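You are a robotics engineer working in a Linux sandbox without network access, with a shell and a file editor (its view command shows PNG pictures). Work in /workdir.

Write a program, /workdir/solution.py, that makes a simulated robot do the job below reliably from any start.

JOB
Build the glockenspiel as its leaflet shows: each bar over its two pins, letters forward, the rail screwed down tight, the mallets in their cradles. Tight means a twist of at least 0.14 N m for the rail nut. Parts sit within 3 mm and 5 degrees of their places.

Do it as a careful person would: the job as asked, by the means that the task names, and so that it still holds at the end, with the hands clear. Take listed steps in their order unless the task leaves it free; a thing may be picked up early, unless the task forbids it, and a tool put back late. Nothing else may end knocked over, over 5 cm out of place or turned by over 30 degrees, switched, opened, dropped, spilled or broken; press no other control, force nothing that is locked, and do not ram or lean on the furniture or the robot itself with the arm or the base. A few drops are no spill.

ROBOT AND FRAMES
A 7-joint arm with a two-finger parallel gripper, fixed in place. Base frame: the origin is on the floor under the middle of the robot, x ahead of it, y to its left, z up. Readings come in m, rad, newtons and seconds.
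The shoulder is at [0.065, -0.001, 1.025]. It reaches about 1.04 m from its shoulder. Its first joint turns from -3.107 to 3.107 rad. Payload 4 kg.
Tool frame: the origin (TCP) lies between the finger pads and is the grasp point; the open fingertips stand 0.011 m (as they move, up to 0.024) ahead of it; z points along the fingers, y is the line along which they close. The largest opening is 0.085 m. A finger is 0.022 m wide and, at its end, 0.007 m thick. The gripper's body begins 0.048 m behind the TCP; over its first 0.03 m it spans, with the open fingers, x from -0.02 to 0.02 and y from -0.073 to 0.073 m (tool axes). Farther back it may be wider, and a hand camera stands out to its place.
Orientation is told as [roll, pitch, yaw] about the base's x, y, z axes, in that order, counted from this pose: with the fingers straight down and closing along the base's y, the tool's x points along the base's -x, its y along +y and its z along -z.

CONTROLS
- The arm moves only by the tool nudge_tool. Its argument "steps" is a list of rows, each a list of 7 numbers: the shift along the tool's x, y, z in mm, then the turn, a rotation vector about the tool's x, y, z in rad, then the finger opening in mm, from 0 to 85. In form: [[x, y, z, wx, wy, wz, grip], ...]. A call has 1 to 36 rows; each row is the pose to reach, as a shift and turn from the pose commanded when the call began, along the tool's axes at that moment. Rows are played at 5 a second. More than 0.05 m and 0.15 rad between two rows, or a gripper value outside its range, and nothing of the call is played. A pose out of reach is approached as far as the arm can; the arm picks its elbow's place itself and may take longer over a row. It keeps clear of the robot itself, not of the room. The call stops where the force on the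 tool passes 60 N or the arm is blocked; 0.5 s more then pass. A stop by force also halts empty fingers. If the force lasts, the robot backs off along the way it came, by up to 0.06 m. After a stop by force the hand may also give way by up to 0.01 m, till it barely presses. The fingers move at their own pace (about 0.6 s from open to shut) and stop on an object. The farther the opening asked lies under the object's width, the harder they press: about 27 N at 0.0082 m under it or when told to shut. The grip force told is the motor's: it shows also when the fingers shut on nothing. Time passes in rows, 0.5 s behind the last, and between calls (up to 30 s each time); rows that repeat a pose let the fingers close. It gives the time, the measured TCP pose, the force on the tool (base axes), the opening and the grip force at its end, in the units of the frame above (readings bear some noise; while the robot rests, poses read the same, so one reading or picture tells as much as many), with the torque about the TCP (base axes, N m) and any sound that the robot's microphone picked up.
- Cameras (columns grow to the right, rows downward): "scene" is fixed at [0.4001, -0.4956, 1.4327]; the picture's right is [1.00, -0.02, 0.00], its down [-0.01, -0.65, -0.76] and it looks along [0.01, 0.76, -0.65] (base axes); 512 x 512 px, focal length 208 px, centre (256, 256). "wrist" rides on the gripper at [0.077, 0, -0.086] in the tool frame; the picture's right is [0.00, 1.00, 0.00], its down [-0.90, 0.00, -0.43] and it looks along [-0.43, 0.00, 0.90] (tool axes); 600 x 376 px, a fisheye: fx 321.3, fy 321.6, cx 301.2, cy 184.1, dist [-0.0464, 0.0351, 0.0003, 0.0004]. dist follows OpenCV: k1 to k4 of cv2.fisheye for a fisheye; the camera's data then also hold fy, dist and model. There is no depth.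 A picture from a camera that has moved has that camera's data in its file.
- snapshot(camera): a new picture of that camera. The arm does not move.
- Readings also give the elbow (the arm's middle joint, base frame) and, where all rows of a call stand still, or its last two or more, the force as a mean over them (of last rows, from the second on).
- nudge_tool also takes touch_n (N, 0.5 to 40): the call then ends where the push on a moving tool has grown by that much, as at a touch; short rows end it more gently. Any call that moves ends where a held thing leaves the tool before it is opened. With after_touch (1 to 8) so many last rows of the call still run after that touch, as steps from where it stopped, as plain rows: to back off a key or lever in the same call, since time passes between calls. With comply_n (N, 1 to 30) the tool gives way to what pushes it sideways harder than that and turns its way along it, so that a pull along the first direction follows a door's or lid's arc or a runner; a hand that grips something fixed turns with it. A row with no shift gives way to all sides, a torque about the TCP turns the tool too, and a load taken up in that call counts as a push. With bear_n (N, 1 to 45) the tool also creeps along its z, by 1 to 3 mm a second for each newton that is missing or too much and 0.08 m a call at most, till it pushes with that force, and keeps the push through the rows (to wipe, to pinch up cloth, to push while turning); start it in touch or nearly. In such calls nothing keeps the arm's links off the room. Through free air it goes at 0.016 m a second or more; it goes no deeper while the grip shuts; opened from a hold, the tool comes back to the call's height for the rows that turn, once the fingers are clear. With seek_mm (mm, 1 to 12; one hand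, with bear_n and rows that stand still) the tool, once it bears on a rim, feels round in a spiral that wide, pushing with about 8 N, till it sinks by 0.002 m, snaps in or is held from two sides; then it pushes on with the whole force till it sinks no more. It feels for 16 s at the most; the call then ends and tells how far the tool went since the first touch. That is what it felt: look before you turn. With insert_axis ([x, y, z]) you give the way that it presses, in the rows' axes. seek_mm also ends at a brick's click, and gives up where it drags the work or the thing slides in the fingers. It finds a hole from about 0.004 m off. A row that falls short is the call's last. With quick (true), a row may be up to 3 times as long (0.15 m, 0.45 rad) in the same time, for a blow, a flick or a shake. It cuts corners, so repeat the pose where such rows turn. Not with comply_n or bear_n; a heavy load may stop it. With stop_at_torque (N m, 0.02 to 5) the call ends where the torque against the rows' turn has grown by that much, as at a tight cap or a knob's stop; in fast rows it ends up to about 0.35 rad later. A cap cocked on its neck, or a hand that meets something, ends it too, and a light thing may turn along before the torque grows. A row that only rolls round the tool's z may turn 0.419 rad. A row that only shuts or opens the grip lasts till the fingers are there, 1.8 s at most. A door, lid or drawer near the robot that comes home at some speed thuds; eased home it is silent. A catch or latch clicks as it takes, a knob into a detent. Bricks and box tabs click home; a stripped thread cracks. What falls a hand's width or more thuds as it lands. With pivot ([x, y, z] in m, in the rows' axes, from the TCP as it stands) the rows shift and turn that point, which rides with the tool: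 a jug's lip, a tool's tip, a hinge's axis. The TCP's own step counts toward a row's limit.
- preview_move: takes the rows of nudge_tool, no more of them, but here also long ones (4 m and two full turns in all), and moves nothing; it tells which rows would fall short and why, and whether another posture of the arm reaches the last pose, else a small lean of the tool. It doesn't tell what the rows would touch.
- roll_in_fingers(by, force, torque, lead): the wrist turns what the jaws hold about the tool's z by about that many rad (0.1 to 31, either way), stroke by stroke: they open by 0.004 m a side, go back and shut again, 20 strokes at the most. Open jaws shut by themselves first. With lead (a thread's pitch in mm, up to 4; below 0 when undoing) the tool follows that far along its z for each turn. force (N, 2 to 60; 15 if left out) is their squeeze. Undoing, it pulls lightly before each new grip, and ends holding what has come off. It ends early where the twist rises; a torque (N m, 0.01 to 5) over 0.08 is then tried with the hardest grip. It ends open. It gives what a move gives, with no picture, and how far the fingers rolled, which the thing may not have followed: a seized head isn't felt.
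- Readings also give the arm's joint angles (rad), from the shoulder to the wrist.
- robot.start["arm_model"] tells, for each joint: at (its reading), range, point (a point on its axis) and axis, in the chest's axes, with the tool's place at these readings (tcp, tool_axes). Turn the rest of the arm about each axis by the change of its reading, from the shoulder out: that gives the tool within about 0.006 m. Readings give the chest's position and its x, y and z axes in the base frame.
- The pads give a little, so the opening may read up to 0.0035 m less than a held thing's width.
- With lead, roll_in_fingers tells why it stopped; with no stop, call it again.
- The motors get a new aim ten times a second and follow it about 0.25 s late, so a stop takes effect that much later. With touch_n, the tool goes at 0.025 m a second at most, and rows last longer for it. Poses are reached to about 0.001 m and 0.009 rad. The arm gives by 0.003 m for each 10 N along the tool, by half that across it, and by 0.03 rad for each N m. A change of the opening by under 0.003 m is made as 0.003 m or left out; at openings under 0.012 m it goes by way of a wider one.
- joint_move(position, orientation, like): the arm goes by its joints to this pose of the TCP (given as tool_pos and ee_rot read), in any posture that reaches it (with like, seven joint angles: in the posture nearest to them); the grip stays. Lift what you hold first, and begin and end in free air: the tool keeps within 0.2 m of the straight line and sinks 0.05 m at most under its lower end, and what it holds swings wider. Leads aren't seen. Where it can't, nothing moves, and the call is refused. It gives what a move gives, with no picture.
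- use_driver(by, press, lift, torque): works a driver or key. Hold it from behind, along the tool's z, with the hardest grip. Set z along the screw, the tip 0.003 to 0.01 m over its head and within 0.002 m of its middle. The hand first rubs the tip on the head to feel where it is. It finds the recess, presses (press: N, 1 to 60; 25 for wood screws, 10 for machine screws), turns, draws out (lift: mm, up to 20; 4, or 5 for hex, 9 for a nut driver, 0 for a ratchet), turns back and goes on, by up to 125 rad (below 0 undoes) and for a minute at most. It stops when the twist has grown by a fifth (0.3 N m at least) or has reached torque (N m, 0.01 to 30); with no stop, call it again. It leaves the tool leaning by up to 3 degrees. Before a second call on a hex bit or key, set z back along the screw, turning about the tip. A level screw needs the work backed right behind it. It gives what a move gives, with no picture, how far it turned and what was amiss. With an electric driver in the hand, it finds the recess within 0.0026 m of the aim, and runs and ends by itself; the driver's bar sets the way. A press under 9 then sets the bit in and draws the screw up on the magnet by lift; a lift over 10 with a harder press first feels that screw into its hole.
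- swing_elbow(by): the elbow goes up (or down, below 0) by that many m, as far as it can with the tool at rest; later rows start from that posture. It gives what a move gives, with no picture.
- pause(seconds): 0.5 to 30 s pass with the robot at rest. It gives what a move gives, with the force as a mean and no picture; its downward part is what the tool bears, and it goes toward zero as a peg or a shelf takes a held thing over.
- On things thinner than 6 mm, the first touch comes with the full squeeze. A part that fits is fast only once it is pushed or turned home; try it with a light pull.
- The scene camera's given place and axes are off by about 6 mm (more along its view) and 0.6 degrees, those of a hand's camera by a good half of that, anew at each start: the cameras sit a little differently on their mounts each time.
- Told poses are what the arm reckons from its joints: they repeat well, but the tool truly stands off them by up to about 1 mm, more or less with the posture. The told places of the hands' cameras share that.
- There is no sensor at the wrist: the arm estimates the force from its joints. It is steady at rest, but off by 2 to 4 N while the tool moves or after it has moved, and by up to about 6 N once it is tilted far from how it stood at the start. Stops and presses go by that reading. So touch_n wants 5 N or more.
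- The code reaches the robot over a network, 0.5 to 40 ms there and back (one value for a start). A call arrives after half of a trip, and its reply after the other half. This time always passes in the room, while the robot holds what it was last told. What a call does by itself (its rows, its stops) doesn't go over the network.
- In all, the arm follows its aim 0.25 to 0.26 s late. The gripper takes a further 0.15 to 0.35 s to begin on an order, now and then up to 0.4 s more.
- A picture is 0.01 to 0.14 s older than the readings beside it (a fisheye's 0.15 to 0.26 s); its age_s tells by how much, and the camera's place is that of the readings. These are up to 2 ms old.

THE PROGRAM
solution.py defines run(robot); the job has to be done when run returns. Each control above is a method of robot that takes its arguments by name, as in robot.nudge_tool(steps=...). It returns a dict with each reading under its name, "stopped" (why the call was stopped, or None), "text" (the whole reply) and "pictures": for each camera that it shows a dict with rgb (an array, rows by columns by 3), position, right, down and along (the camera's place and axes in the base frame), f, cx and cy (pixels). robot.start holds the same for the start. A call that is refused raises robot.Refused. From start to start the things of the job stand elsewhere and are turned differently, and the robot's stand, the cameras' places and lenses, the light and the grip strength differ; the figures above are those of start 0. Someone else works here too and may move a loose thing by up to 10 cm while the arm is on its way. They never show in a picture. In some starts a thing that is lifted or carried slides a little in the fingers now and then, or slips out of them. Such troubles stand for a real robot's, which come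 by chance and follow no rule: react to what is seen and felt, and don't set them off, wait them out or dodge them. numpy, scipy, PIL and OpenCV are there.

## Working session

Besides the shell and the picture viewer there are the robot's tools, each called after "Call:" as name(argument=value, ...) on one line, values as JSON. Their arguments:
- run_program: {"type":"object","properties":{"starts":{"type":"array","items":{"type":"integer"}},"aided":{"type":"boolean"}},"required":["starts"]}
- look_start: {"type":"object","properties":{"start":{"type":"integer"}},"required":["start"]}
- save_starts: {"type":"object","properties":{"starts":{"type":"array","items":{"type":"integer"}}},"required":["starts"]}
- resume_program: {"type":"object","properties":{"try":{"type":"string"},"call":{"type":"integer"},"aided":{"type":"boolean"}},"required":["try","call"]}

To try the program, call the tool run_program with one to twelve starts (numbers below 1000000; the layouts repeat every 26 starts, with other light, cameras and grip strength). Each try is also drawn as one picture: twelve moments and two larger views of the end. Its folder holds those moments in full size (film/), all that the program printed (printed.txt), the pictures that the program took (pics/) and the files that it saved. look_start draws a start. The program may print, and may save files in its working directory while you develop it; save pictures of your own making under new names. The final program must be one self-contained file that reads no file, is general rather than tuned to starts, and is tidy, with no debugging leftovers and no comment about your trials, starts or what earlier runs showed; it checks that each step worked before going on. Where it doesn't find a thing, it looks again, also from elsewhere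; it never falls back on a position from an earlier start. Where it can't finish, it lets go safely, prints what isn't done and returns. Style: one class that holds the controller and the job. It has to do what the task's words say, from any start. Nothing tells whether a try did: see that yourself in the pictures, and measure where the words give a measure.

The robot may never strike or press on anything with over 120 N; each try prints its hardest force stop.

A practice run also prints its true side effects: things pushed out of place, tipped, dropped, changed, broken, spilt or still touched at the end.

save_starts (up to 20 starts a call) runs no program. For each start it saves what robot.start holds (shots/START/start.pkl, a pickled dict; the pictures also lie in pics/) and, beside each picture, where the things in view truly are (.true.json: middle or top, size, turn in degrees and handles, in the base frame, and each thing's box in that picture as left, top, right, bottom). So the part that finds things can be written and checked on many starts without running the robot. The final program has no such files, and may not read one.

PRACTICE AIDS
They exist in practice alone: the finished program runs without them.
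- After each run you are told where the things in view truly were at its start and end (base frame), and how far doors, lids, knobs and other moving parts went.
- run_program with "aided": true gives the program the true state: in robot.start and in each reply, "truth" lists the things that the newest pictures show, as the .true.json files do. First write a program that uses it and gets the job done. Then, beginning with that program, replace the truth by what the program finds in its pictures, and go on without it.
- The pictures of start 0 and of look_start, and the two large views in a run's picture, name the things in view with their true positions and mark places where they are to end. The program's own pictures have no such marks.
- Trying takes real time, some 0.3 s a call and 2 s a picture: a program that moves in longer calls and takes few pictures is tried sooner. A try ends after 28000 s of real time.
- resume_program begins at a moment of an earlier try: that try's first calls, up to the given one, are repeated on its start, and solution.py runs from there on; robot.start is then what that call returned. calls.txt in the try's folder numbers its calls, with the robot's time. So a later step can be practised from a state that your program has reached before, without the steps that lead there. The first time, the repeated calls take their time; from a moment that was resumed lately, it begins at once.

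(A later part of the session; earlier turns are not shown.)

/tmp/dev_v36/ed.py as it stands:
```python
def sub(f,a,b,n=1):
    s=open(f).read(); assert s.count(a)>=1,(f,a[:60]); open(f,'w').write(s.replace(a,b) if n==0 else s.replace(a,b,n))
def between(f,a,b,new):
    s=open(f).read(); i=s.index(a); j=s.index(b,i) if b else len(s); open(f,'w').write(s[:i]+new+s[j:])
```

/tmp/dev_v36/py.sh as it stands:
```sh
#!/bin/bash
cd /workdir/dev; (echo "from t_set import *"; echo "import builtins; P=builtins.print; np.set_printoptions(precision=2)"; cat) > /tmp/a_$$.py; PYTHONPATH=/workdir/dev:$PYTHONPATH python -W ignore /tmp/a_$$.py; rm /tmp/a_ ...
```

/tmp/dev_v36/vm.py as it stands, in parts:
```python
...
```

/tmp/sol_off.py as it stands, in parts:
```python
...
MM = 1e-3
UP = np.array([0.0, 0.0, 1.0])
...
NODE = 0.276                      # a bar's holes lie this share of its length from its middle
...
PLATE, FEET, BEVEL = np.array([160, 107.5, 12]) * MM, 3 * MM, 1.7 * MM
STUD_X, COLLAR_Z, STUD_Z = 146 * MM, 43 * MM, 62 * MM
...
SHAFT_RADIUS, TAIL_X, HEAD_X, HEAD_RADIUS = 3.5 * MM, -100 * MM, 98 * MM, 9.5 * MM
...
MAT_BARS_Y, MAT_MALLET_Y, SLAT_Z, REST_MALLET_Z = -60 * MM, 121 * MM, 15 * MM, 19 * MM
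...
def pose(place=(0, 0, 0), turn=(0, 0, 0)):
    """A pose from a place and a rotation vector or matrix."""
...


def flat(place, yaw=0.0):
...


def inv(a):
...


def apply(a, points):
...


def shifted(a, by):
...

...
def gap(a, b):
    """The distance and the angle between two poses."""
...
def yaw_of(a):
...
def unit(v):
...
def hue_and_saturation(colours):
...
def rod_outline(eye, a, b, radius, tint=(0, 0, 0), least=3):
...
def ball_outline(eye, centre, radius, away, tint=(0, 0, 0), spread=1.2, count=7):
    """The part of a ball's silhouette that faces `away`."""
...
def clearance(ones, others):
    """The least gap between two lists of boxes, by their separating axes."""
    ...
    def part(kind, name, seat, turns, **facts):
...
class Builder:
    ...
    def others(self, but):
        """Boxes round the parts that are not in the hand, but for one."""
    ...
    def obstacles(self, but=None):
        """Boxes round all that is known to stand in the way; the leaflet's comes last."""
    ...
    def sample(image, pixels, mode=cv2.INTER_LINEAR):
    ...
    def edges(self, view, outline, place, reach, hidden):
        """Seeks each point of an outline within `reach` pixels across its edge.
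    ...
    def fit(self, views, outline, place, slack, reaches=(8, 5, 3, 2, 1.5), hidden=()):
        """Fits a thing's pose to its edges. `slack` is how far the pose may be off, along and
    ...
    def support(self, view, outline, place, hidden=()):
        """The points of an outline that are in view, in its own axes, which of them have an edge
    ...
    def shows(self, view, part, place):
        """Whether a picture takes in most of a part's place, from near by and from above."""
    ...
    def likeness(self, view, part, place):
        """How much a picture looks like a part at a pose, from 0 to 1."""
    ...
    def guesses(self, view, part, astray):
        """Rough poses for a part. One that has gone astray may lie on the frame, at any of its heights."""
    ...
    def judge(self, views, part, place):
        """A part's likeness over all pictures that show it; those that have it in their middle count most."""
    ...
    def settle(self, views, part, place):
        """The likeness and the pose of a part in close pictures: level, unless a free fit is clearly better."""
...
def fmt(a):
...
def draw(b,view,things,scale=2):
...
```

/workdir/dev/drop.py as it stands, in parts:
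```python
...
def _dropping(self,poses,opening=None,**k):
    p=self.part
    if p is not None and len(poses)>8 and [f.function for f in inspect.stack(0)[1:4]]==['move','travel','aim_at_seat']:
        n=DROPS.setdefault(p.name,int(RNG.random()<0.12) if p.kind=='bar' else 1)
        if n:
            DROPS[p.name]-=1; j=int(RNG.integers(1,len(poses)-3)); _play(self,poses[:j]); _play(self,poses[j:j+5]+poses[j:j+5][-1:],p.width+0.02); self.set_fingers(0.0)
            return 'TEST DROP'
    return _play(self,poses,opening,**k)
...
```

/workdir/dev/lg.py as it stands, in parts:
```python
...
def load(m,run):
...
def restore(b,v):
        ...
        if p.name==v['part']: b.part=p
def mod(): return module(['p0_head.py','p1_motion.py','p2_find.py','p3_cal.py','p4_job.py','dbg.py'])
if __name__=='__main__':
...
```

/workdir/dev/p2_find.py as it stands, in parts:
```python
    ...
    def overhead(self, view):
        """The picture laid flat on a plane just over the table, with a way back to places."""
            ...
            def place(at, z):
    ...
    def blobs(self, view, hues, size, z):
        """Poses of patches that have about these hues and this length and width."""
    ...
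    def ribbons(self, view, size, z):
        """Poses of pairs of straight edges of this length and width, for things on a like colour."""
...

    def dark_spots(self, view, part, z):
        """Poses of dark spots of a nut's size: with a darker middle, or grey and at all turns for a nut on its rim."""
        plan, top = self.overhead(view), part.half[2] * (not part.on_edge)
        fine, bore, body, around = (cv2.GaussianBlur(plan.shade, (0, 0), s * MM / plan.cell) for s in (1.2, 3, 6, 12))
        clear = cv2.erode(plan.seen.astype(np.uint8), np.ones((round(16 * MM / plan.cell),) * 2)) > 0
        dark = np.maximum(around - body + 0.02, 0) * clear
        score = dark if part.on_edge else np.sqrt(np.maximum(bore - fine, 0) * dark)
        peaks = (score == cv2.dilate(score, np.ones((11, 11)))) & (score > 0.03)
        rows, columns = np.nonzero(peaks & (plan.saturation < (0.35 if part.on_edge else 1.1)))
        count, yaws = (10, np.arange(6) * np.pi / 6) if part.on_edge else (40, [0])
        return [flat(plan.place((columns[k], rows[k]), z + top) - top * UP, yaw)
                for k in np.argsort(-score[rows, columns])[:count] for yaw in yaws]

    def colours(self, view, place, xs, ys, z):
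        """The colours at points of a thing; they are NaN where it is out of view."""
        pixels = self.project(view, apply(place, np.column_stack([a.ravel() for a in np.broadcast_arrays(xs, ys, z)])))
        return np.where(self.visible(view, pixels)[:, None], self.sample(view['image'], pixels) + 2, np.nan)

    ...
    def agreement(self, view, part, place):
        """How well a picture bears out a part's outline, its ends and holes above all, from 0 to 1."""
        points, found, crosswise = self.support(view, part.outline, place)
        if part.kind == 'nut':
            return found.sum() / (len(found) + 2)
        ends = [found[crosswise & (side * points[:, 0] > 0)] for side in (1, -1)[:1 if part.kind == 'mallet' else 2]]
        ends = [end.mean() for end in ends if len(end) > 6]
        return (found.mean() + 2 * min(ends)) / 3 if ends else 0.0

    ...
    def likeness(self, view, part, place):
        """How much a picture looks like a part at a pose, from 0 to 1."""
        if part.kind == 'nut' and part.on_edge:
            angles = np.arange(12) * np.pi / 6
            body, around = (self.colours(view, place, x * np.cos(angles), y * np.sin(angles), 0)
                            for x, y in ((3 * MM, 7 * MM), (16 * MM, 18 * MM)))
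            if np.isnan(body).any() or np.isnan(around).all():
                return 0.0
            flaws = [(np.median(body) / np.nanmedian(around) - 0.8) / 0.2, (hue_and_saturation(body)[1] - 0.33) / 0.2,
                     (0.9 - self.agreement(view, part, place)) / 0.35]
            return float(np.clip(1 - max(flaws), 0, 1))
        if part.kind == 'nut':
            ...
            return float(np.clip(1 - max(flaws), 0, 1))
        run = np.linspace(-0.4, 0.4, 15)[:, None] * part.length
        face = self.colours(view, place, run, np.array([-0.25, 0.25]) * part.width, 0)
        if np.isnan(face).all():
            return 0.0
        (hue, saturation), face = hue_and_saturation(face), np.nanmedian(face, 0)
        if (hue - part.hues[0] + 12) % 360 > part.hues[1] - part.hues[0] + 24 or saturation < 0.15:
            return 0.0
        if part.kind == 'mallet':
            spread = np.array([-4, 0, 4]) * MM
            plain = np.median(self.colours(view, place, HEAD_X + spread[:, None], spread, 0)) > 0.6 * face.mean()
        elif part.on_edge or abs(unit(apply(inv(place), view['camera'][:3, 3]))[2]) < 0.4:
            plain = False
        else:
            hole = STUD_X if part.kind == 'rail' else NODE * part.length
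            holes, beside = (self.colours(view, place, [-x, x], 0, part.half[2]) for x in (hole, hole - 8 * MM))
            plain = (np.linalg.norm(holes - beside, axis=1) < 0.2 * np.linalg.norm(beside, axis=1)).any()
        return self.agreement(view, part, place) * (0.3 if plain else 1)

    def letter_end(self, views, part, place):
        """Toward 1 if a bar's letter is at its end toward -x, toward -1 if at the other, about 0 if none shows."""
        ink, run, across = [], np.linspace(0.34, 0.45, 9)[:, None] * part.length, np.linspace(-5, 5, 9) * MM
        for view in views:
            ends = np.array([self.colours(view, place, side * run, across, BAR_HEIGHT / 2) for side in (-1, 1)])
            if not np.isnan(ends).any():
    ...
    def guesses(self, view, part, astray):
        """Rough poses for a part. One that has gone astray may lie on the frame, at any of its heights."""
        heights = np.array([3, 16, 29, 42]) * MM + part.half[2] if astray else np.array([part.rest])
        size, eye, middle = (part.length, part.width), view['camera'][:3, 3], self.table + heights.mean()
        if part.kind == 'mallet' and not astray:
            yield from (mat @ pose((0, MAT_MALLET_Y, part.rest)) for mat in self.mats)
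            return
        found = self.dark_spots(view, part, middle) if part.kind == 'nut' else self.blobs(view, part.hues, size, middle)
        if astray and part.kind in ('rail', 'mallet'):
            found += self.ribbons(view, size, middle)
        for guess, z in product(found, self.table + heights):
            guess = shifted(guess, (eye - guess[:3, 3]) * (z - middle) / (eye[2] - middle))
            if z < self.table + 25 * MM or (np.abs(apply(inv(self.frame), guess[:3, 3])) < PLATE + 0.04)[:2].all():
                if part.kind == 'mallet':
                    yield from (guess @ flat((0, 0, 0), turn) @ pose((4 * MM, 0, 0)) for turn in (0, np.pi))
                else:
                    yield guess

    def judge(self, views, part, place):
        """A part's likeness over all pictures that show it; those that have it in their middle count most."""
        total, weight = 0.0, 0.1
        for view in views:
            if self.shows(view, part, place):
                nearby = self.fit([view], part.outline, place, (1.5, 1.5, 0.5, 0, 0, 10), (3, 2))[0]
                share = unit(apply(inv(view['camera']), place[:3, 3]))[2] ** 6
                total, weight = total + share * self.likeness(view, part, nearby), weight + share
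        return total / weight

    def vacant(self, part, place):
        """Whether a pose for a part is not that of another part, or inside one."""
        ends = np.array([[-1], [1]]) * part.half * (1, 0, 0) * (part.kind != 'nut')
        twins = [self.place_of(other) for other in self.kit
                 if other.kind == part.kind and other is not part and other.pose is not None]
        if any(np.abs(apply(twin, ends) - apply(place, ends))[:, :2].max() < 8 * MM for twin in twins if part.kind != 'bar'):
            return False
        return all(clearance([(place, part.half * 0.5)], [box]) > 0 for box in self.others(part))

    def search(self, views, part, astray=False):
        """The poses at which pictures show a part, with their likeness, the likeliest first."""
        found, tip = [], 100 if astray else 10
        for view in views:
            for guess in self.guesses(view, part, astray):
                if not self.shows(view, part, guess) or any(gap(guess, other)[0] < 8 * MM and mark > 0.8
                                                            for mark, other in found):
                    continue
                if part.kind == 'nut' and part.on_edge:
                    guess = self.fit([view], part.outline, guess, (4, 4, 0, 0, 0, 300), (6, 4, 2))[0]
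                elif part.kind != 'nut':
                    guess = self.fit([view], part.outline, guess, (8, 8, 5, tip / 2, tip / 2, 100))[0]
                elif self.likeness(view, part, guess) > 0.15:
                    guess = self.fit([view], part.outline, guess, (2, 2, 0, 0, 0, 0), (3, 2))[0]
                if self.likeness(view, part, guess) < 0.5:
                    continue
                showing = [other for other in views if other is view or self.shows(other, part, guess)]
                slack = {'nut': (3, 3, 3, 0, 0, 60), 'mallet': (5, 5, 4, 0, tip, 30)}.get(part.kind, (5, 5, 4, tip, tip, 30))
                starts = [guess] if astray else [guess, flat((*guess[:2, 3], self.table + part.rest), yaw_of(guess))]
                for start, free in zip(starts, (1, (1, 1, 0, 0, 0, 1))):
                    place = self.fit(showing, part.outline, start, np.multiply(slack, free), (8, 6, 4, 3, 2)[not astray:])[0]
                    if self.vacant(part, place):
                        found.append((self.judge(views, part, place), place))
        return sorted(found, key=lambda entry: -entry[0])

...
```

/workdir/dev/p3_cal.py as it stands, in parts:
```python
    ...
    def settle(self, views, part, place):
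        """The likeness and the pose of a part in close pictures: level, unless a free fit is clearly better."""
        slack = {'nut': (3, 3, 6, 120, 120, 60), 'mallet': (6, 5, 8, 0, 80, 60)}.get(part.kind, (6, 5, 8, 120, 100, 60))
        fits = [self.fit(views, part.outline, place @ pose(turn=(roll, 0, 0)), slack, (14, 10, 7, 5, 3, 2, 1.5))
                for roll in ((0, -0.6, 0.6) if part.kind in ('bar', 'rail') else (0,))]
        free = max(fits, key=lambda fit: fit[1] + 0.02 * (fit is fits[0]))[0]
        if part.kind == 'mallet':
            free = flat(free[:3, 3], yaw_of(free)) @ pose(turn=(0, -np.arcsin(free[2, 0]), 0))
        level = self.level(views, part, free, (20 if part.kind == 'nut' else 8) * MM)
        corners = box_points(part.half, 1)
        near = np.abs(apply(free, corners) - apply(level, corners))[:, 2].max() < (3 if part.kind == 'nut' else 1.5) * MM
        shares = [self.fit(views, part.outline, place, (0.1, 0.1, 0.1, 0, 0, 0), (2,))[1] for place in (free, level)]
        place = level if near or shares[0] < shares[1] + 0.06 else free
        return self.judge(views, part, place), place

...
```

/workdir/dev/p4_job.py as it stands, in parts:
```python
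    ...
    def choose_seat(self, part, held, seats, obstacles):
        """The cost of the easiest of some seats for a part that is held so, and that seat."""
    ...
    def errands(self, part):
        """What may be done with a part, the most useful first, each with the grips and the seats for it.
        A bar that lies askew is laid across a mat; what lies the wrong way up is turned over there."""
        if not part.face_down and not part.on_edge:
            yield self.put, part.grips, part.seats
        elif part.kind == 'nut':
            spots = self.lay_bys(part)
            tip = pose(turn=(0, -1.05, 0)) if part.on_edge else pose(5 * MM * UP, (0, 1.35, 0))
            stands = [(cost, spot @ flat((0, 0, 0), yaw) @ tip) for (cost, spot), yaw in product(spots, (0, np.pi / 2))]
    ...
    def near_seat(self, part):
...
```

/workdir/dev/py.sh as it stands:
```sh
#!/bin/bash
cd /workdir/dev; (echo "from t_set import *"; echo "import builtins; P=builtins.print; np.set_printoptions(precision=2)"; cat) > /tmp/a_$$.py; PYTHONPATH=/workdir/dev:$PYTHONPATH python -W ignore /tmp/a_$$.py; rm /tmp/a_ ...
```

View /workdir/v/a.png

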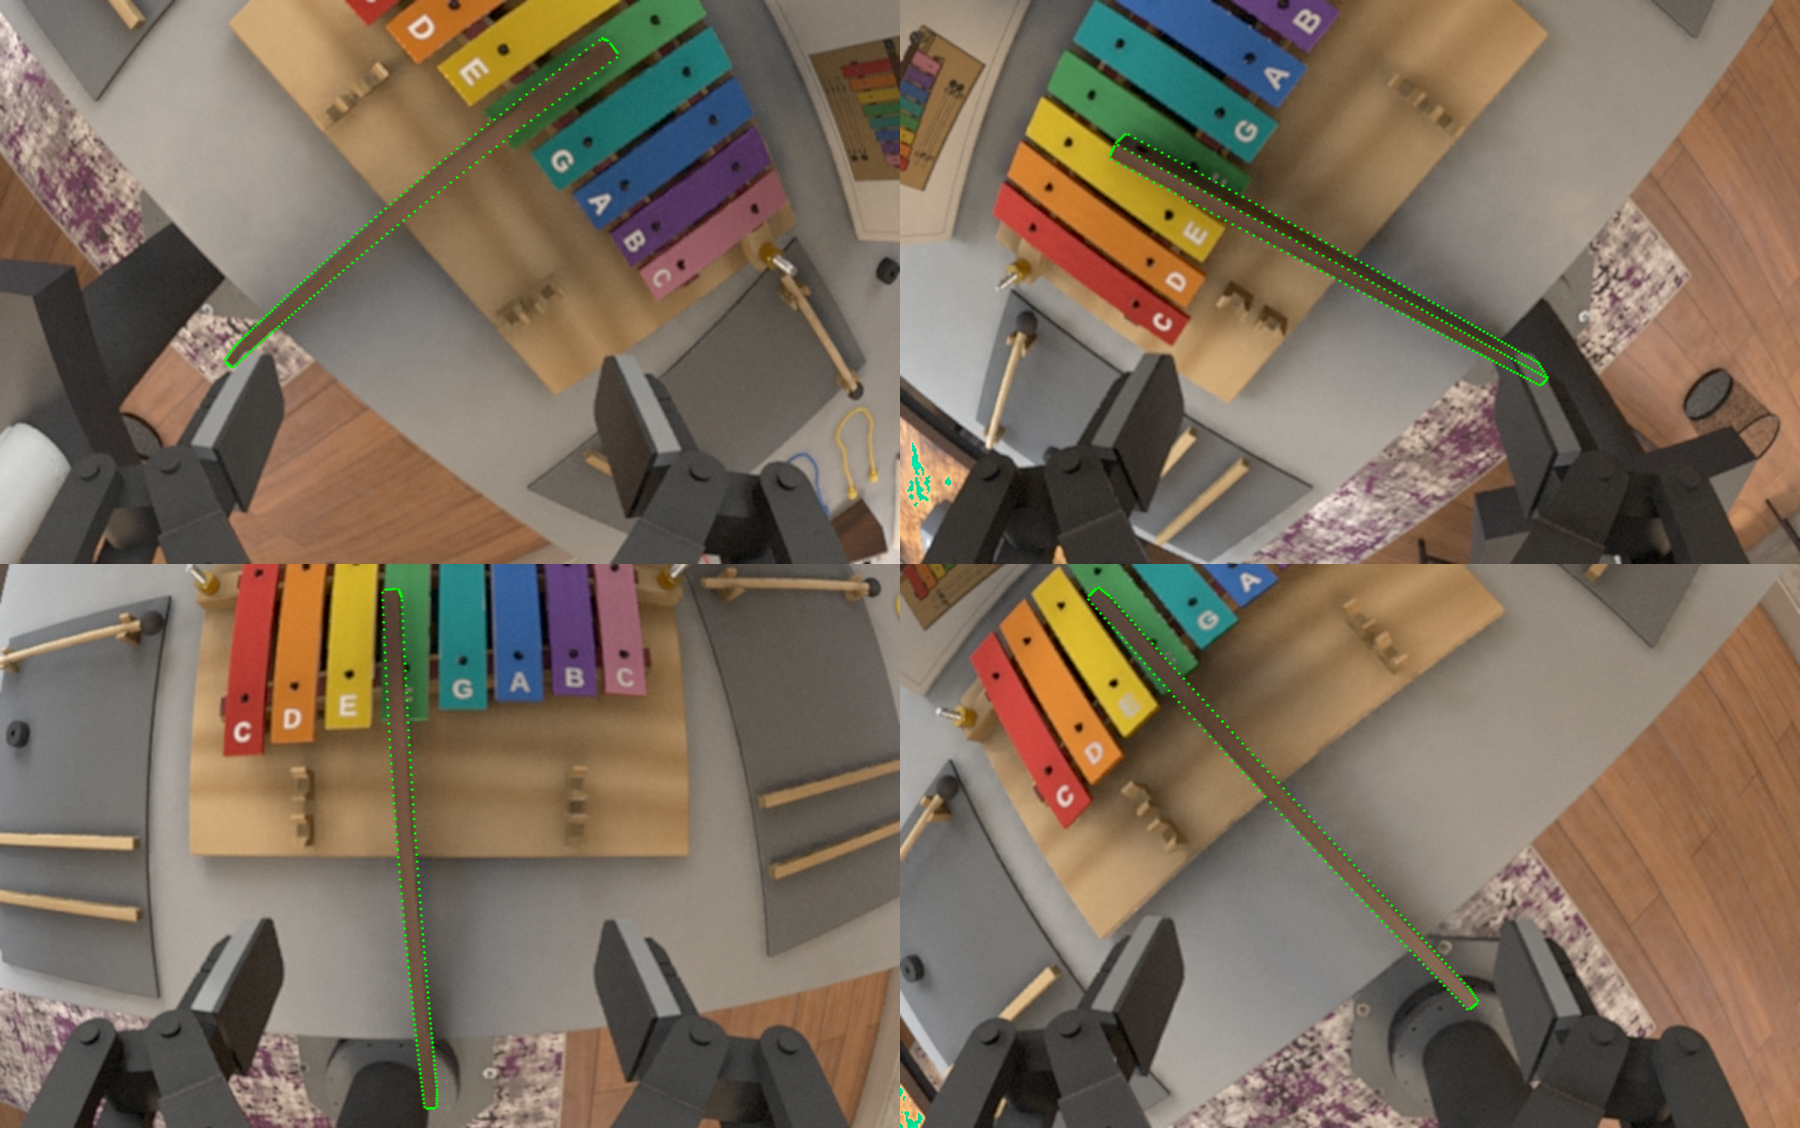

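```bash
cd /workdir/dev; python - <<'E'
from ed import *
sub('p2_find.py',"if len(end) > 6]","if len(end) > 5]")
between('p2_find.py',"        elif part.on_edge or abs(unit","        return self.agreement(view, part, place) * (0.3","""        else:
            axis, sight = np.eye(3)[1 if part.on_edge else 2], unit(apply(inv(place), view['camera'][:3, 3]))
            hole, side = STUD_X if part.kind == 'rail' else NODE * part.length, np.sign(sight) * axis * part.half
            holes, beside = (self.colours(view, place, [-x, x], *side[1:]) for x in (hole, hole - 8 * MM))
            plain = (np.linalg.norm(holes - beside, axis=1) < 0.2 * np.linalg.norm(beside, axis=1)).any()
            plain &= abs(sight @ axis) > 0.5
""")
sub('p2_find.py',"""        return all(clearance([(place, part.half * 0.5)], [box]) > 0 for box in self.others(part))""",
"""        obstacles = self.obstacles(part)
        return clearance([(place, part.half * 0.5)], [obstacles[0], *self.others(part), obstacles[-1]]) > -1 * MM""")
between('p2_find.py',"    def dark_spots","    def colours",'''    def dark_spots(self, view, z, bored):
        """Places of dark spots of a nut's or a mallet head's size: with a darker middle, or else just grey."""
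        plan = self.overhead(view)
        fine, bore, body, around = (cv2.GaussianBlur(plan.shade, (0, 0), s * MM / plan.cell) for s in (1.2, 3, 6, 12))
        clear = cv2.erode(plan.seen.astype(np.uint8), np.ones((round(16 * MM / plan.cell),) * 2)) > 0
        dark = np.maximum(around - body + 0.02, 0) * clear
        score = np.sqrt(np.maximum(bore - fine, 0) * dark) if bored else dark
        peaks = (score == cv2.dilate(score, np.ones((11, 11)))) & (score > 0.03)
        rows, columns = np.nonzero(peaks & (bored | (plan.saturation < 0.35)))
        return [plan.place((columns[k], rows[k]), z) for k in np.argsort(-score[rows, columns])[:40 if bored else 10]]

    def shafts(self, view, z):
        """Poses of mallets: from each dark spot, the directions with the clearest pair of straight edges."""
        plan, found = self.overhead(view), []
        yaws, run = np.arange(0, 2 * np.pi, 0.01), np.linspace(25 * MM, HEAD_X - TAIL_X, 60)
        origin = plan.place((0, 0), z)
        cell = plan.place((1, 0), z)[0] - origin[0]
        for head in self.dark_spots(view, z, bored=False):
            tones = []
            for side in np.array([0, -2, 2]) * SHAFT_RADIUS:
                points = complex(*(head - origin)[:2]) + np.exp(1j * yaws)[:, None] * (1j * side - run)
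                tones.append(self.sample(plan.tones, np.stack([points.real, points.imag], -1) / cell)[..., :2].mean(2))
            score = np.clip(tones[0] - np.maximum(*tones[1:]), -0.1, 0.15).mean(1)
            if score.max() > 0.03:
                found.append(flat(head, yaws[score.argmax()]) @ pose((-HEAD_X, 0, 0)))
        return found

''')
between('p2_find.py',"        if part.kind == 'mallet' and not astray","    def judge",'''        if part.kind == 'mallet':
            found = self.shafts(view, middle) if astray else []
            yield from (mat @ pose((0, MAT_MALLET_Y, part.rest)) for mat in self.mats)
        elif part.kind != 'nut':
            found = self.blobs(view, part.hues, size, middle)
            found += self.ribbons(view, size, middle) if astray and part.kind == 'rail' else []
        elif part.on_edge:
            found = [flat(spot, yaw) for spot in self.dark_spots(view, middle, False) for yaw in np.arange(6) * np.pi / 6]
        else:
            found = [flat(spot - part.half * UP) for spot in self.dark_spots(view, middle + part.half[2], True)]
        for guess, z in product(found, self.table + heights):
            guess = shifted(guess, (eye - guess[:3, 3]) * (z - middle) / (eye[2] - middle))
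            if z < self.table + 25 * MM or (np.abs(apply(inv(self.frame), guess[:3, 3])) < PLATE + 0.04)[:2].all():
                yield guess

''')
sub('p4_job.py',"            yield self.put, part.grips, part.seats","            yield self.put, part.grips, [(cost + 0.15 * gap(part.pose, self.frame @ seat)[1], seat) for cost, seat in part.seats]")
E
cat > t_mal.txt <<'E'
import time,re
m.print=lambda *a:None
for run in ('049_start46','049_start47','049_start48','049_start63'):
  b,L=load(m,run)
  for l in open(f'/workdir/runs/{run}/dev.txt'):
    if 'mallet examined' not in l: continue
    i=int(l.split('|')[1].split()[0]); name=l.split('|')[1].split(' ',1)[1].split(' examined')[0]
    if i>160: break
    x=np.array(re.findall(r'-?\d+\.?\d*',l.split('examined')[1]),float)
    V=L[i-2:i+1]; restore(b,V[-1]); p=[q for q in b.kit if q.name==name][0]; t=time.time()
    f=b.search(V,p,astray=True)
    P(run[4:],i,name[:5],'old',np.round(x[[0,1,2,5]]),x[6:].max(),'%.0fs'%(time.time()-t),[(round(float(a),2)) for a,c in f[:4]],end=' ')
    if f: s=b.settle(V,p,f[0][1]); P('settle %.2f'%s[0],fmt(inv(b.frame)@s[1]),end='')
    P()
E
./py.sh < t_mal.txt
```

```text
start46 141 rear  old [282. 138.  27.   2.] 0.93 1s [0.93, 0.93, 0.93, 0.93] settle 0.93 [282.3  138.45  27.48] [ 0.   -3.85  2.25]
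start46 144 rear  old [285. 139.  26.   2.] 0.96 1s [0.96, 0.96, 0.96, 0.96] settle 0.96 [284.85 138.75  26.33] [ 0.   -2.84  2.23]
start46 154 front old [  1. -91.  42.  -0.] 0.8 1s [0.9, 0.9, 0.9, 0.9] settle 0.90 [ -0.33 -90.92  28.72] [-0.    1.5  -0.38]
start47 120 rear  old [336. 171.  14.  -5.] 0.94 1s [0.94, 0.94, 0.94] settle 0.94 [335.63 171.1   14.02] [ 0.   -1.75 -4.93]
start47 123 rear  old [337. 171.  12.  -5.] 0.97 1s [0.97, 0.97, 0.96, 0.56] settle 0.97 [337.17 171.49  12.48] [ 0.   -1.29 -4.72]
start47 133 front old [  32.  -65.   33. -180.] 0.29 1s [0.36, 0.32, 0.32, 0.28] settle 0.14 [ -3.03 -97.71  29.63] [-0.   -2.94  1.02]
start47 139 front old [   2. -101.   19.    0.] 0.3 1s [0.35, 0.32, 0.31, 0.24] settle 0.00 [93.03 46.01 75.87] [ 0.   35.85 26.38]
start47 142 front old [ -4. -92.  19.  -0.] 0.34 1s [0.39, 0.38, 0.24] settle 0.33 [ -3.06 -92.52  15.5 ] [-0.    0.   -0.35]
start47 155 front old [ -5. -91.  27.  -0.] 0.79 1s [0.78, 0.78, 0.7, 0.7] settle 0.78 [ -4.92 -91.44  26.62] [-0.    0.26 -0.31]
start47 158 front old [  4. -66.  19.   0.] 0.78 1s [0.39, 0.27] settle 0.15 [ -3.6  -96.14  27.92] [ 0.   -1.58  1.67]
start48 109 rear  old [265. 103.  18.  16.] 0.86 1s [0.87, 0.87, 0.46, 0.43] settle 0.86 [264.89 103.44  17.63] [-0.    1.9  15.68]
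start48 112 rear  old [265. 103.  19.  16.] 0.87 1s [0.87, 0.52, 0.49, 0.49] settle 0.86 [264.66 103.3   19.23] [-0.    1.69 15.66]
start48 122 front old [-271.   32.    8.    3.] 0.95 1s [0.95, 0.95, 0.95, 0.95] settle 0.95 [-271.27   32.05    8.5 ] [ 0.   -0.    2.93]
start48 125 front old [-271.   32.    8.    3.] 0.96 1s [0.96, 0.96, 0.96, 0.96] settle 0.96 [-270.64   32.07    8.5 ] [-0.   -0.    2.92]
start63 126 rear  old [  1. -65.  28.   0.] 0.93 1s [0.93, 0.93, 0.93, 0.93] settle 0.93 [  1.   -64.91  27.74] [0.   0.9  0.12]
start63 136 front old [  5. -96.  33.  -3.] 0.9 1s [0.9, 0.9, 0.9, 0.9] settle 0.90 [  5.06 -96.29  32.58] [-0.   -3.25 -3.29]
```

```bash
cd /workdir/dev; ./py.sh <<'E'
from vm import tile
m.print=lambda *a:None
b,L=load(m,'049_start47'); restore(b,L[133]); p=b.kit[12]
pl=b.frame@pose(np.array([-4.9,-91.4,26.3])*MM,Rotation.from_euler('xyz',[0,0.26,-0.31],degrees=True).as_matrix())
ims=[]
for v in L[131:134]+L[140:143]:
    pts,found,cw=b.support(v,p.outline,pl)
    P(b.shows(v,p,pl),round(b.likeness(v,p,pl),2),round(found.mean(),2),round(v['grain'],1),[(int((cw&(s*pts[:,0]>0)).sum()),float(np.round(found[cw&(s*pts[:,0]>0)].mean(),2))) for s in (1,)],[fmt(inv(b.frame)@g) for g in b.shafts(v,b.table+0.026) if gap(g,pl)[0]<0.02])
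    ims.append(draw(b,v,[(p.outline,pl)],2.5))
P(fmt(inv(b.frame)@b.settle(L[131:134],p,pl)[1]),b.settle(L[131:134],p,pl)[0], b.judge(L[131:134],p,pl))
cv2.imwrite('/workdir/v/a.png',np.hstack([ims[0][:700,400:1150],ims[2][:700,300:1250]]))
E
```

```text
True 0.75 0.6 7.5 [(18, 0.83)] ['[ -2.77 -91.46  26.  ] [ 0.   0.  -0.5]']
True 0.75 0.6 7.7 [(22, 0.82)] []
True 0.82 0.65 7.6 [(20, 0.9)] []
True 0.75 0.59 7.6 [(18, 0.83)] ['[ -2.69 -91.96  26.  ] [ 0.    0.   -1.07]']
True 0.81 0.62 7.8 [(20, 0.9)] ['[ -6.24 -90.72  26.  ] [ 0.    0.   -1.65]']
True 0.78 0.65 7.6 [(20, 0.85)] []
[ -2.75 -98.19  28.26] [ 0.   -4.21  1.3 ] 0.14653983218638497 0.36596033854652976
```

View /workdir/v/a.png

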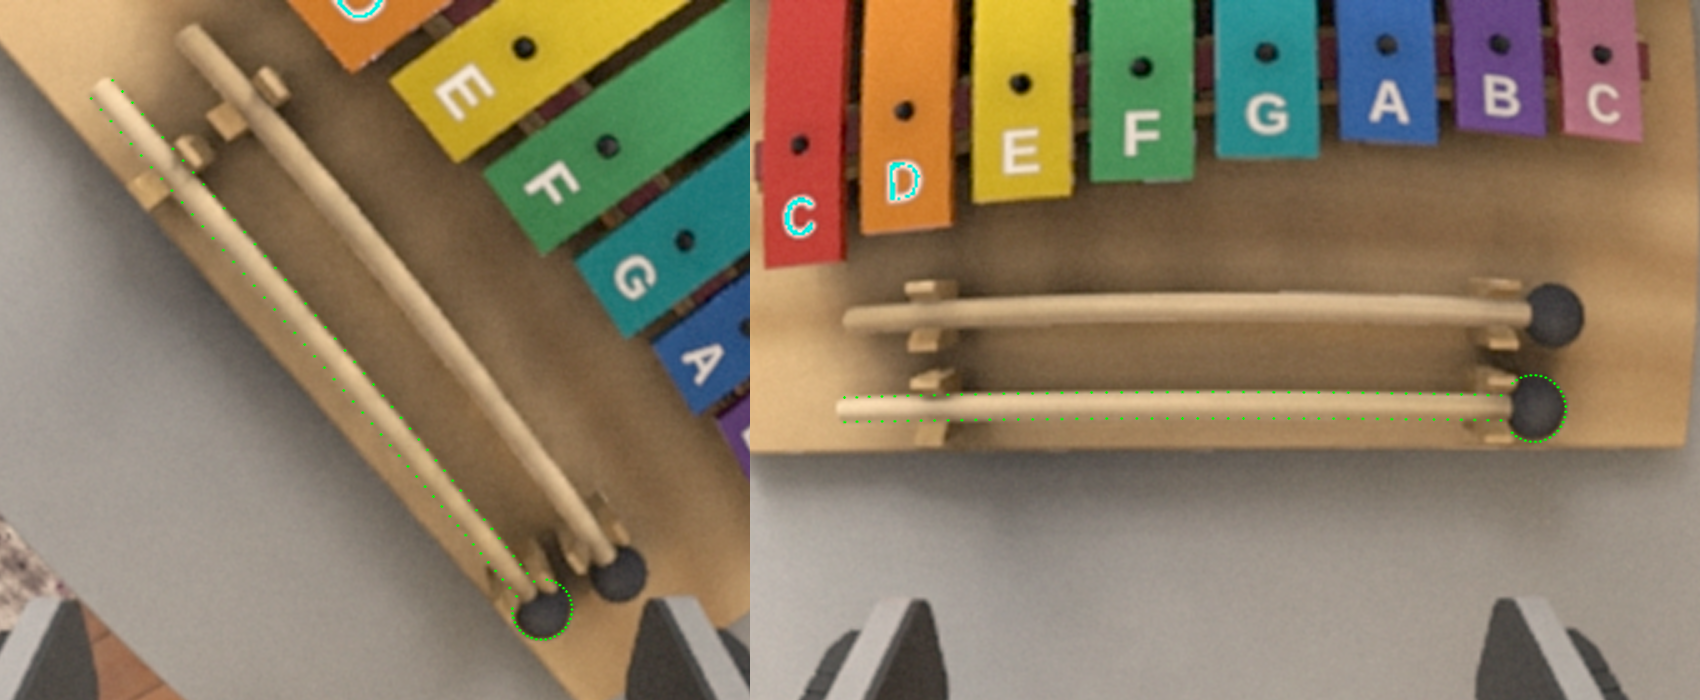

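```bash
cd /workdir/dev; python - <<'E'
from ed import *
sub('p2_find.py',"total, weight = total + share * self.likeness(view, part, nearby), weight + share","""total += share * max(self.likeness(view, part, there) for there in (place, nearby))
                weight += share""")
between('p2_find.py',"                if part.kind == 'nut' and part.on_edge:\n                    guess","        return sorted(found","""                if part.kind in ('bar', 'rail'):
                    guess = self.fit([view], part.outline, guess, (8, 8, 5, tip / 2, tip / 2, 100))[0]
                elif part.kind == 'mallet':
                    guess = self.fit([view], part.outline, guess, (6, 3, 2, 0, 5, 20), (5, 3, 2)[astray:])[0]
                elif part.on_edge:
                    guess = self.fit([view], part.outline, guess, (4, 4, 0, 0, 0, 300), (6, 4, 2))[0]
                elif self.likeness(view, part, guess) > 0.15:
                    guess = self.fit([view], part.outline, guess, (2, 2, 0, 0, 0, 0), (3, 2))[0]
                if self.likeness(view, part, guess) < 0.5:
                    continue
                showing = [other for other in views if other is view or self.shows(other, part, guess)]
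                slack = {'nut': (3, 3, 3, 0, 0, 60), 'mallet': (5, 5, 4, 0, tip, 30)}.get(part.kind, (5, 5, 4, tip, tip, 30))
                if astray:
                    starts = [(guess, slack, (8, 6, 4, 3, 2)), (guess, slack, (3, 2))]
                else:
                    level = flat((*guess[:2, 3], self.table + part.rest), yaw_of(guess))
                    starts = [(guess, slack, (6, 4, 3, 2)), (level, np.multiply(slack, (1, 1, 0, 0, 0, 1)), (6, 4, 3, 2))]
                places = [self.fit(showing, part.outline, *start)[0] for start in starts]
                found += [(self.judge(views, part, place), place) for place in places if self.vacant(part, place)]
""")
between('p3_cal.py',"        fits = [self.fit(views, part.outline, place @ pose(turn=(roll","        if part.kind == 'mallet':\n            free","""        starts = [(0, 0), (0, 4)] + [(roll, 0) for roll in (-0.6, 0.6) if part.kind in ('bar', 'rail')]
        fits = [self.fit(views, part.outline, place @ pose(turn=(roll, 0, 0)), slack, (14, 10, 7, 5, 3, 2, 1.5)[skip:])
                for roll, skip in starts]
        free = max(fits, key=lambda fit: fit[1] + 0.02 * (fit is fits[0]))[0]
""")
E
./py.sh < t_mal.txt | grep start47; cat t_stock.txt
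```

```text
start47 120 rear  old [336. 171.  14.  -5.] 0.94 1s [0.94, 0.94, 0.94, 0.94] settle 0.94 [335.58 171.1   14.05] [ 0.   -1.76 -4.93]
start47 123 rear  old [337. 171.  12.  -5.] 0.97 1s [0.97, 0.97, 0.96, 0.96] settle 0.96 [337.16 171.49  12.47] [ 0.   -1.31 -4.72]
start47 133 front old [  32.  -65.   33. -180.] 0.29 1s [] 
start47 139 front old [   2. -101.   19.    0.] 0.3 1s [] 
start47 142 front old [ -4. -92.  19.  -0.] 0.34 1s [0.45, 0.39] settle 0.33 [ -2.99 -92.53  15.5 ] [-0.    0.   -0.34]
start47 155 front old [ -5. -91.  27.  -0.] 0.79 1s [0.81, 0.65] settle 0.80 [ -4.93 -91.51  26.48] [ 0.    0.17 -0.27]
start47 158 front old [  4. -66.  19.   0.] 0.78 1s [0.75, 0.4, 0.4, 0.39] settle 0.75 [ -5.05 -91.73  25.42] [ 0.   -0.55 -0.02]
import json
for run in sorted(os.path.basename(r) for r in glob.glob('/workdir/runs/'+os.environ['R'])):
    b,L=load(m,run); V=[v for v in L if 'take_stock' in v['tags']]; restore(b,V[-1]); b.mats=[]
    for p in b.kit: p.pose=None
    it=iter([V[k:k+10] for k in range(0,len(V),10)]+[[]]*3); b.survey=lambda *a: next(it); old=b.leaflet; b.leaflet=None; b.find_leaflet(V[2:8]); lf=None if b.leaflet is None or old is None else np.round(gap(old,b.leaflet)[0]*1e3); b.take_stock()
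    T=[t for v in V for t in v['truth'] or []]; out=''
    for p in b.kit:
        if p.pose is None: out+=f' NO {p.name}'; continue
        if T:
            e=min((p.pose[:3,3]-np.array(t.get('centre',(9,9,9)))+(p.kind=='mallet')*p.pose[:3,0]*0.004 for t in T),key=np.linalg.norm)*1e3
            if np.abs(e).max()>2.7 or p.face_down: out+=f' {p.name} {e} {p.face_down}'
    P(run,len(V),len(L),lf,'min',min((round(b.judge(V,p,p.pose),2),p.name) for p in b.kit if p.pose is not None),out)
```

```bash
cd /workdir/dev; ./py.sh <<'E'
m.print=lambda *a:None
b,L=load(m,'049_start47'); restore(b,L[133]); p=b.kit[12]
pl=b.frame@pose(np.array([-4.9,-91.4,26.3])*MM,Rotation.from_euler('xyz',[0,0.26,-0.31],degrees=True).as_matrix())
V=L[131:134]
for v in V+L[140:143]:
  head=apply(pl,(HEAD_X,0,0)); P('spots',[np.round((s-head)[:2]*1e3) for s in b.dark_spots(v,head[2],False) if np.linalg.norm(s-head)<0.02], 'sat',m.hue_and_saturation(b.colours(v,pl,HEAD_X+np.array([-.003,0,.003]),0,0)))
  for g in b.guesses(v,p,True):
    if gap(g,pl)[0]<0.012:
        g1=b.fit([v], p.outline, g, (6, 3, 2, 0, 5, 20), (3, 2))[0]
        P('   ',fmt(inv(b.frame)@g),round(b.likeness(v,p,g),2),fmt(inv(b.frame)@g1),round(b.likeness(v,p,g1),2))
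for R in ((3,2),(5,3,2,1.5),(2,1.5)): f=b.fit(V,p.outline,pl,(6,5,8,0,80,60),R); P(R,fmt(inv(b.frame)@f[0]),f[1])
E
```

```text
spots [array([ 1., -2.])] sat [27.19  0.13]
    [ -0.94 -92.91  19.5 ] [ 0.   0.  -0.5] 0.46 [  0.95 -92.68  17.07] [ 0.    0.03 -0.23] 0.37
    [ -4.6 -90.   32.5] [ 0.   0.  -0.5] 0.24 [ -2.38 -89.81  30.46] [-0.   -0.02 -0.22] 0.14
spots [] sat [22.28  0.12]
spots [] sat [28.16  0.14]
spots [array([ 0., -3.])] sat [19.03  0.07]
    [ -0.32 -93.34  19.5 ] [ 0.    0.   -1.07] 0.34 [  2.11 -92.85  17.92] [-0.   -0.   -0.38] 0.7
    [ -5.07 -90.59  32.5 ] [ 0.    0.   -1.07] 0.3 [ -4.01 -90.53  32.29] [-0.    0.   -0.37] 0.36
spots [array([-2., -0.])] sat [11.15  0.12]
    [ -7.84 -92.15  19.5 ] [ 0.    0.   -1.65] 0.22 [ -4.58 -92.4   16.93] [-0.    0.03 -0.37] 0.28
    [ -4.63 -89.29  32.5 ] [ 0.    0.   -1.65] 0.31 [ -3.58 -89.65  29.66] [ 0.    0.02 -0.48] 0.22
spots [] sat [14.59  0.12]
(3, 2) [ -5.52 -90.21  27.31] [-0.01  1.75 -0.63] 0.7876344086021505
(5, 3, 2, 1.5) [ -5.03 -90.7   24.63] [-0.    0.9  -0.47] 0.5295698924731183
(2, 1.5) [ -4.92 -90.72  30.22] [-0.01  2.51 -0.63] 0.6236559139784946
```

```bash
cd /workdir/dev; cat > t_tint.txt <<'E'
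m.print=lambda *a:None
def mk(tint):
    def outline(eye):
        axis = np.array([1.0, 0, 0]); neck = (HEAD_X - HEAD_RADIUS + 0.6 * MM) * axis
        return np.vstack([rod_outline(eye, TAIL_X * axis, neck, SHAFT_RADIUS, tint),
                      ball_outline(eye, HEAD_X * axis, HEAD_RADIUS, axis, (0.6, 0.6, 0.6), spread=2.3, count=30)])
    return outline
C=[]
for r in sorted(glob.glob('/workdir/runs/04[19]*')+glob.glob('/workdir/runs/036*')):
    run=os.path.basename(r)
    if 'is built' not in open(r+'/dev.txt').read() and run!='049_start47': continue
    b,L=load(m,run); V=L[131:134] if run=='049_start47' else L[-3:]
    for k in (11,12): C.append(('seat',b,V,k,None))
    i=[i for i,v in enumerate(L) if v['tags'][0]=='approach'][0]
    for k in (11,12):
        pl=L[i]['poses'][b.kit[k].name]
        if pl is not None: C.append(('mat',b,[v for v in L[7:i] if b.shows(v,b.kit[k],pl)][:3],k,pl))
for tint in ((-1,0,0.4),(0,0,0),(-1,0,0),(-1,-0.3,0.3),(-0.8,-0.5,0.1),(-1,0,0.2)):
    R={'seat':[],'mat':[]}; rng=np.random.default_rng(0)
    for kind,b,V,k,pl in C:
        restore(b,V[-1]); p=b.kit[k]; p.outline=mk(tint); T=b.frame@p.seat if pl is None else pl
        for n in range(3):
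            mark,f=b.settle(V,p,T@pose(rng.normal(size=3)*(2,1.5,3)*MM,(0,0,rng.normal()*0.01)))
            d=inv(T)@f; R[kind].append((mark,abs(d[1,3])*1e3,abs(d[2,3])*1e3,abs(d[2,0])*100))
    P(tint,*[f"| {k} mark {np.percentile(np.array(v)[:,0],[5,25,50])} err90 {np.percentile(np.array(v)[:,1:],90,0)} med {np.median(np.array(v)[:,1:],0)}" for k,v in R.items()])
E
./py.sh < t_tint.txt
```

```text
(-1, 0, 0.4) | seat mark [0.56 0.85 0.88] err90 [1.39 5.83 4.6 ] med [0.36 1.5  1.39] | mat mark [0.81 0.89 0.93] err90 [0.03 0.17 0.06] med [0. 0. 0.]
(0, 0, 0) | seat mark [0.2  0.75 0.9 ] err90 [ 2.02 10.    7.79] med [0.48 2.   2.29] | mat mark [0.77 0.89 0.93] err90 [0.41 2.86 0.53] med [0.03 0.   0.  ]
(-1, 0, 0) | seat mark [0.55 0.87 0.9 ] err90 [1.38 5.82 4.88] med [0.44 1.65 2.02] | mat mark [0.79 0.89 0.93] err90 [0.12 0.17 0.05] med [0.02 0.   0.  ]
(-1, -0.3, 0.3) | seat mark [0.53 0.87 0.9 ] err90 [1.37 5.84 4.36] med [0.44 1.61 1.87] | mat mark [0.8  0.89 0.93] err90 [0.11 0.17 0.05] med [0.01 0.   0.  ]
(-0.8, -0.5, 0.1) | seat mark [0.54 0.88 0.9 ] err90 [1.38 5.78 4.8 ] med [0.44 1.7  2.11] | mat mark [0.75 0.89 0.93] err90 [0.14 0.17 0.05] med [0.02 0.   0.  ]
(-1, 0, 0.2) | seat mark [0.53 0.86 0.89] err90 [1.37 5.65 4.68] med [0.44 1.55 2.06] | mat mark [0.81 0.89 0.93] err90 [0.1  0.17 0.06] med [0.01 0.   0.  ]
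```

```bash
cd /workdir/dev; (R='04[19]*' ./py.sh < t_stock.txt > /tmp/o1.txt 2>&1 &) ; R='0[34][2569]*' timeout 560 ./py.sh < t_exam.txt 2>&1 | grep -v "049_start47 [23]\|046_start51" | cut -c1-170 | head -40; cat /tmp/o1.txt | cut -c1-170
```

```text
(no output)
```

```bash
cd /workdir/dev; sleep 30; cat /tmp/o1.txt | cut -c1-170; pgrep -af a_ | head
```

```text
38 [kworker/R-bpf_arena_free]
50 [kworker/R-quota_events_unbound]
```

```bash
cd /workdir/dev; sed -i 's/python -W ignore/OMP_NUM_THREADS=1 OPENBLAS_NUM_THREADS=1 python -u -W ignore/' py.sh; R='0[34][269]*' timeout 500 ./py.sh < t_exam.txt > /tmp/o2.txt 2>&1; grep -v "049_start47 [23]\|046_start51" /tmp/o2.txt | cut -c1-170 | head -40; cat /tmp/o1.txt | cut -c1-170
```

```text
032_start0 61 left nut new [-295.41  -39.27   11.  ] 0.61 e1 old [-295.66  -40.86   12.99] 0.61 e2
032_start0 64 left nut new [-295.33  -38.9    11.  ] 0.97 e1 old [-295.57  -40.84   12.38] 0.97 e3
036_start14 75 blue bar new [-180.68  -67.09   10.7 ] 0.89 e1 old [-181.88  -67.53    8.1 ] 0.41 e3
036_start23 70 right nut new [311.89 262.89   6.  ] 0.96 e1 old [311.97 268.12   0.11] 0.96 e7
036_start23 78 right nut new [313.25 262.89   6.  ] 0.96 e1 old [313.07 256.35  13.68] 0.96 e11
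036_start23 87 right nut new [314.28 268.13   6.  ] 0.64 e1 old [314.58 263.7   12.02] 0.64 e9
036_start23 104 right nut new [313.36 268.61   6.  ] 0.64 e1 old [313.26 259.96  15.23] 0.2 e13
036_start23 114 right nut new [314.24 268.47   6.  ] 0.64 e1 old [314.19 262.02  12.62] 0.0 e9
046_start46 100 left nut new [12.2  81.52 18.  ] 0.55 e251 old [45.76 46.2  18.  ] 0.39 e293
046_start47 72 rail new [  20.51 -131.18    4.  ] 0.93 e1 old [  20.7  -137.08   -5.9 ] 0.1 e11
046_start49 50 orange bar new [272.67 -64.91  19.78] 0.94 e1 old [271.78 -64.75  21.85] 0.86 e3
046_start49 53 orange bar new [272.59 -65.17  19.73] 0.97 e1 old [271.64 -65.05  23.02] 0.58 e4
046_start49 58 orange bar new [272.53 -65.09  20.02] 0.97 e1 old [271.62 -64.71  23.03] 0.76 e4
049_start46 103 right nut new [110.98   3.28  39.97] 0.38 e129 old [229.35 -40.27  16.  ] 0.79 e2
049_start46 123 right nut new [-427.87  -39.75   32.67] 0.03 e108 old [-324.74  -61.16   16.  ] 0.87 e2
049_start46 154 front mallet new [ -0.33 -90.93  28.68] 0.9 e5 old [  1.01 -91.36  41.56] 0.8 e16
049_start47 158 front mallet new [ -5.05 -91.71  25.52] 0.75 e4 old [  4.19 -66.34  19.  ] 0.78 e7
049_start48 55 rail new [-4.87 23.2  40.7 ] 0.9 e0 old [-4.87 22.8  39.97] 0.46 e1
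049_start49 57 rail new [ 7.77 -1.38 44.78] 0.96 e1 old [ 7.79 -1.07 47.21] 0.36 e3
049_start49 96 rail new [ 8.13 -1.85 44.26] 0.94 e1 old [17.   -6.14 43.45] 0.22 e10
049_start49 99 rail new [ 7.88 -1.63 44.78] 0.92 e0 old [ 37.02 -15.57  44.24] 0.31 e32
041_start19 10 125 None min (np.float64(0.84), 'blue bar') 
041_start41 10 93 None min (np.float64(0.89), 'blue bar') 
041_start42 10 96 None min (np.float64(0.82), 'rail') 
041_start43 10 95 None min (np.float64(0.48), 'right nut') 
041_start44 10 98 None min (np.float64(0.86), 'yellow bar') 
041_start52 10 126 None min (np.float64(0.68), 'teal bar')  orange bar [1.18 0.99 0.96] True
049_start46 10 163 None min (np.float64(0.86), 'blue bar') 
049_start47 10 380 None min (np.float64(0.8), 'front mallet')  yellow bar [-0.2   0.68  0.76] True
049_start48 10 135 None min (np.float64(0.87), 'front mallet') 
049_start49 10 100 None min (np.float64(0.8), 'purple bar') 
049_start51 10 99 None min (np.float64(0.86), 'green bar') 
049_start63 10 146 None min (np.float64(0.83), 'purple bar') 
```

```bash
cd /workdir/dev; python - <<'E'
from ed import *
sub('drop.py',"int(RNG.random()<0.12) if p.kind=='bar' else 1","int(RNG.random()<0.4) if p.kind=='bar' else 2 if p.kind=='rail' else 1")
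sub('drop.py',"j=int(RNG.integers(1,len(poses)-3))","j=int(RNG.integers(1,len(poses)-3,2).max())")
E
./mk.sh p4_job.py dbg.py drop.py; ./py.sh <<'E'
m.print=lambda *a:None
b,L=load(m,'049_start51'); restore(b,L[60]); dry(b); p=b.kit[8]; vars(p).update(p.forms[1])
p.pose=b.frame@pose(np.array([-12.96,-122.68,28.95])*MM,Rotation.from_euler('xyz',[-0.5,-10.86,92.98],degrees=True).as_matrix())
errand,seats,grip,opening=b.plan(p); P(errand.__name__,fmt(grip),opening,fmt(b.choose_seat(p,inv(grip),seats,b.obstacles(p))[1]), b.near_seat(p))
vars(p).update(p.forms[0]); p.pose=b.frame@pose(np.array([7.77,-1.38,44.78])*MM,Rotation.from_euler('xyz',[-27.6,0,154.6],degrees=True).as_matrix())
errand,seats,grip,opening=b.plan(p); P(errand.__name__,fmt(grip),opening,fmt(b.choose_seat(p,inv(grip),seats,b.obstacles(p))[1]))
E
```

```text
roll_over [78.27  0.   25.84] [180.     8.59   0.  ] 0.021 [ -20. -150.    9.] [ 40.11   0.   180.  ] FalseTraceback (most recent call last):
  File "/tmp/a_11733.py", line 8, in <module>
    errand,seats,grip,opening=b.plan(p); P(errand.__name__,fmt(grip),opening,fmt(b.choose_seat(p,inv(grip),seats,b.obstacles(p))[1]))
                              ~~~~~~^^^
  File "/tmp/sol_off.py", line 1302, in plan
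    self.slide(part)
    ~~~~~~~~~~^^^^^^
  File "/tmp/sol_off.py", line 1287, in slide
    self.lower(self.rows(self.aim, shifted(tool, -5 * MM * UP * on_top), 0.003))
    ~~~~~~~~~~^^^^^^^^^^^^^^^^^^^^^^^^^^^^^^^^^^^^^^^^^^^^^^^^^^^^^^^^^^^^^^^^^^
  File "/tmp/sol_off.py", line 1325, in lower
    self.play(poses, touch_n=force)
    ~~~~~~~~~^^^^^^^^^^^^^^^^^^^^^^
  File "/tmp/sol_off.py", line 462, in play
    self.reading = self.robot.nudge_tool(steps=rows, **options)
                   ^^^^^^^^^^^^^^^^^^^^^
AttributeError: 'Dummy' object has no attribute 'nudge_tool'
```

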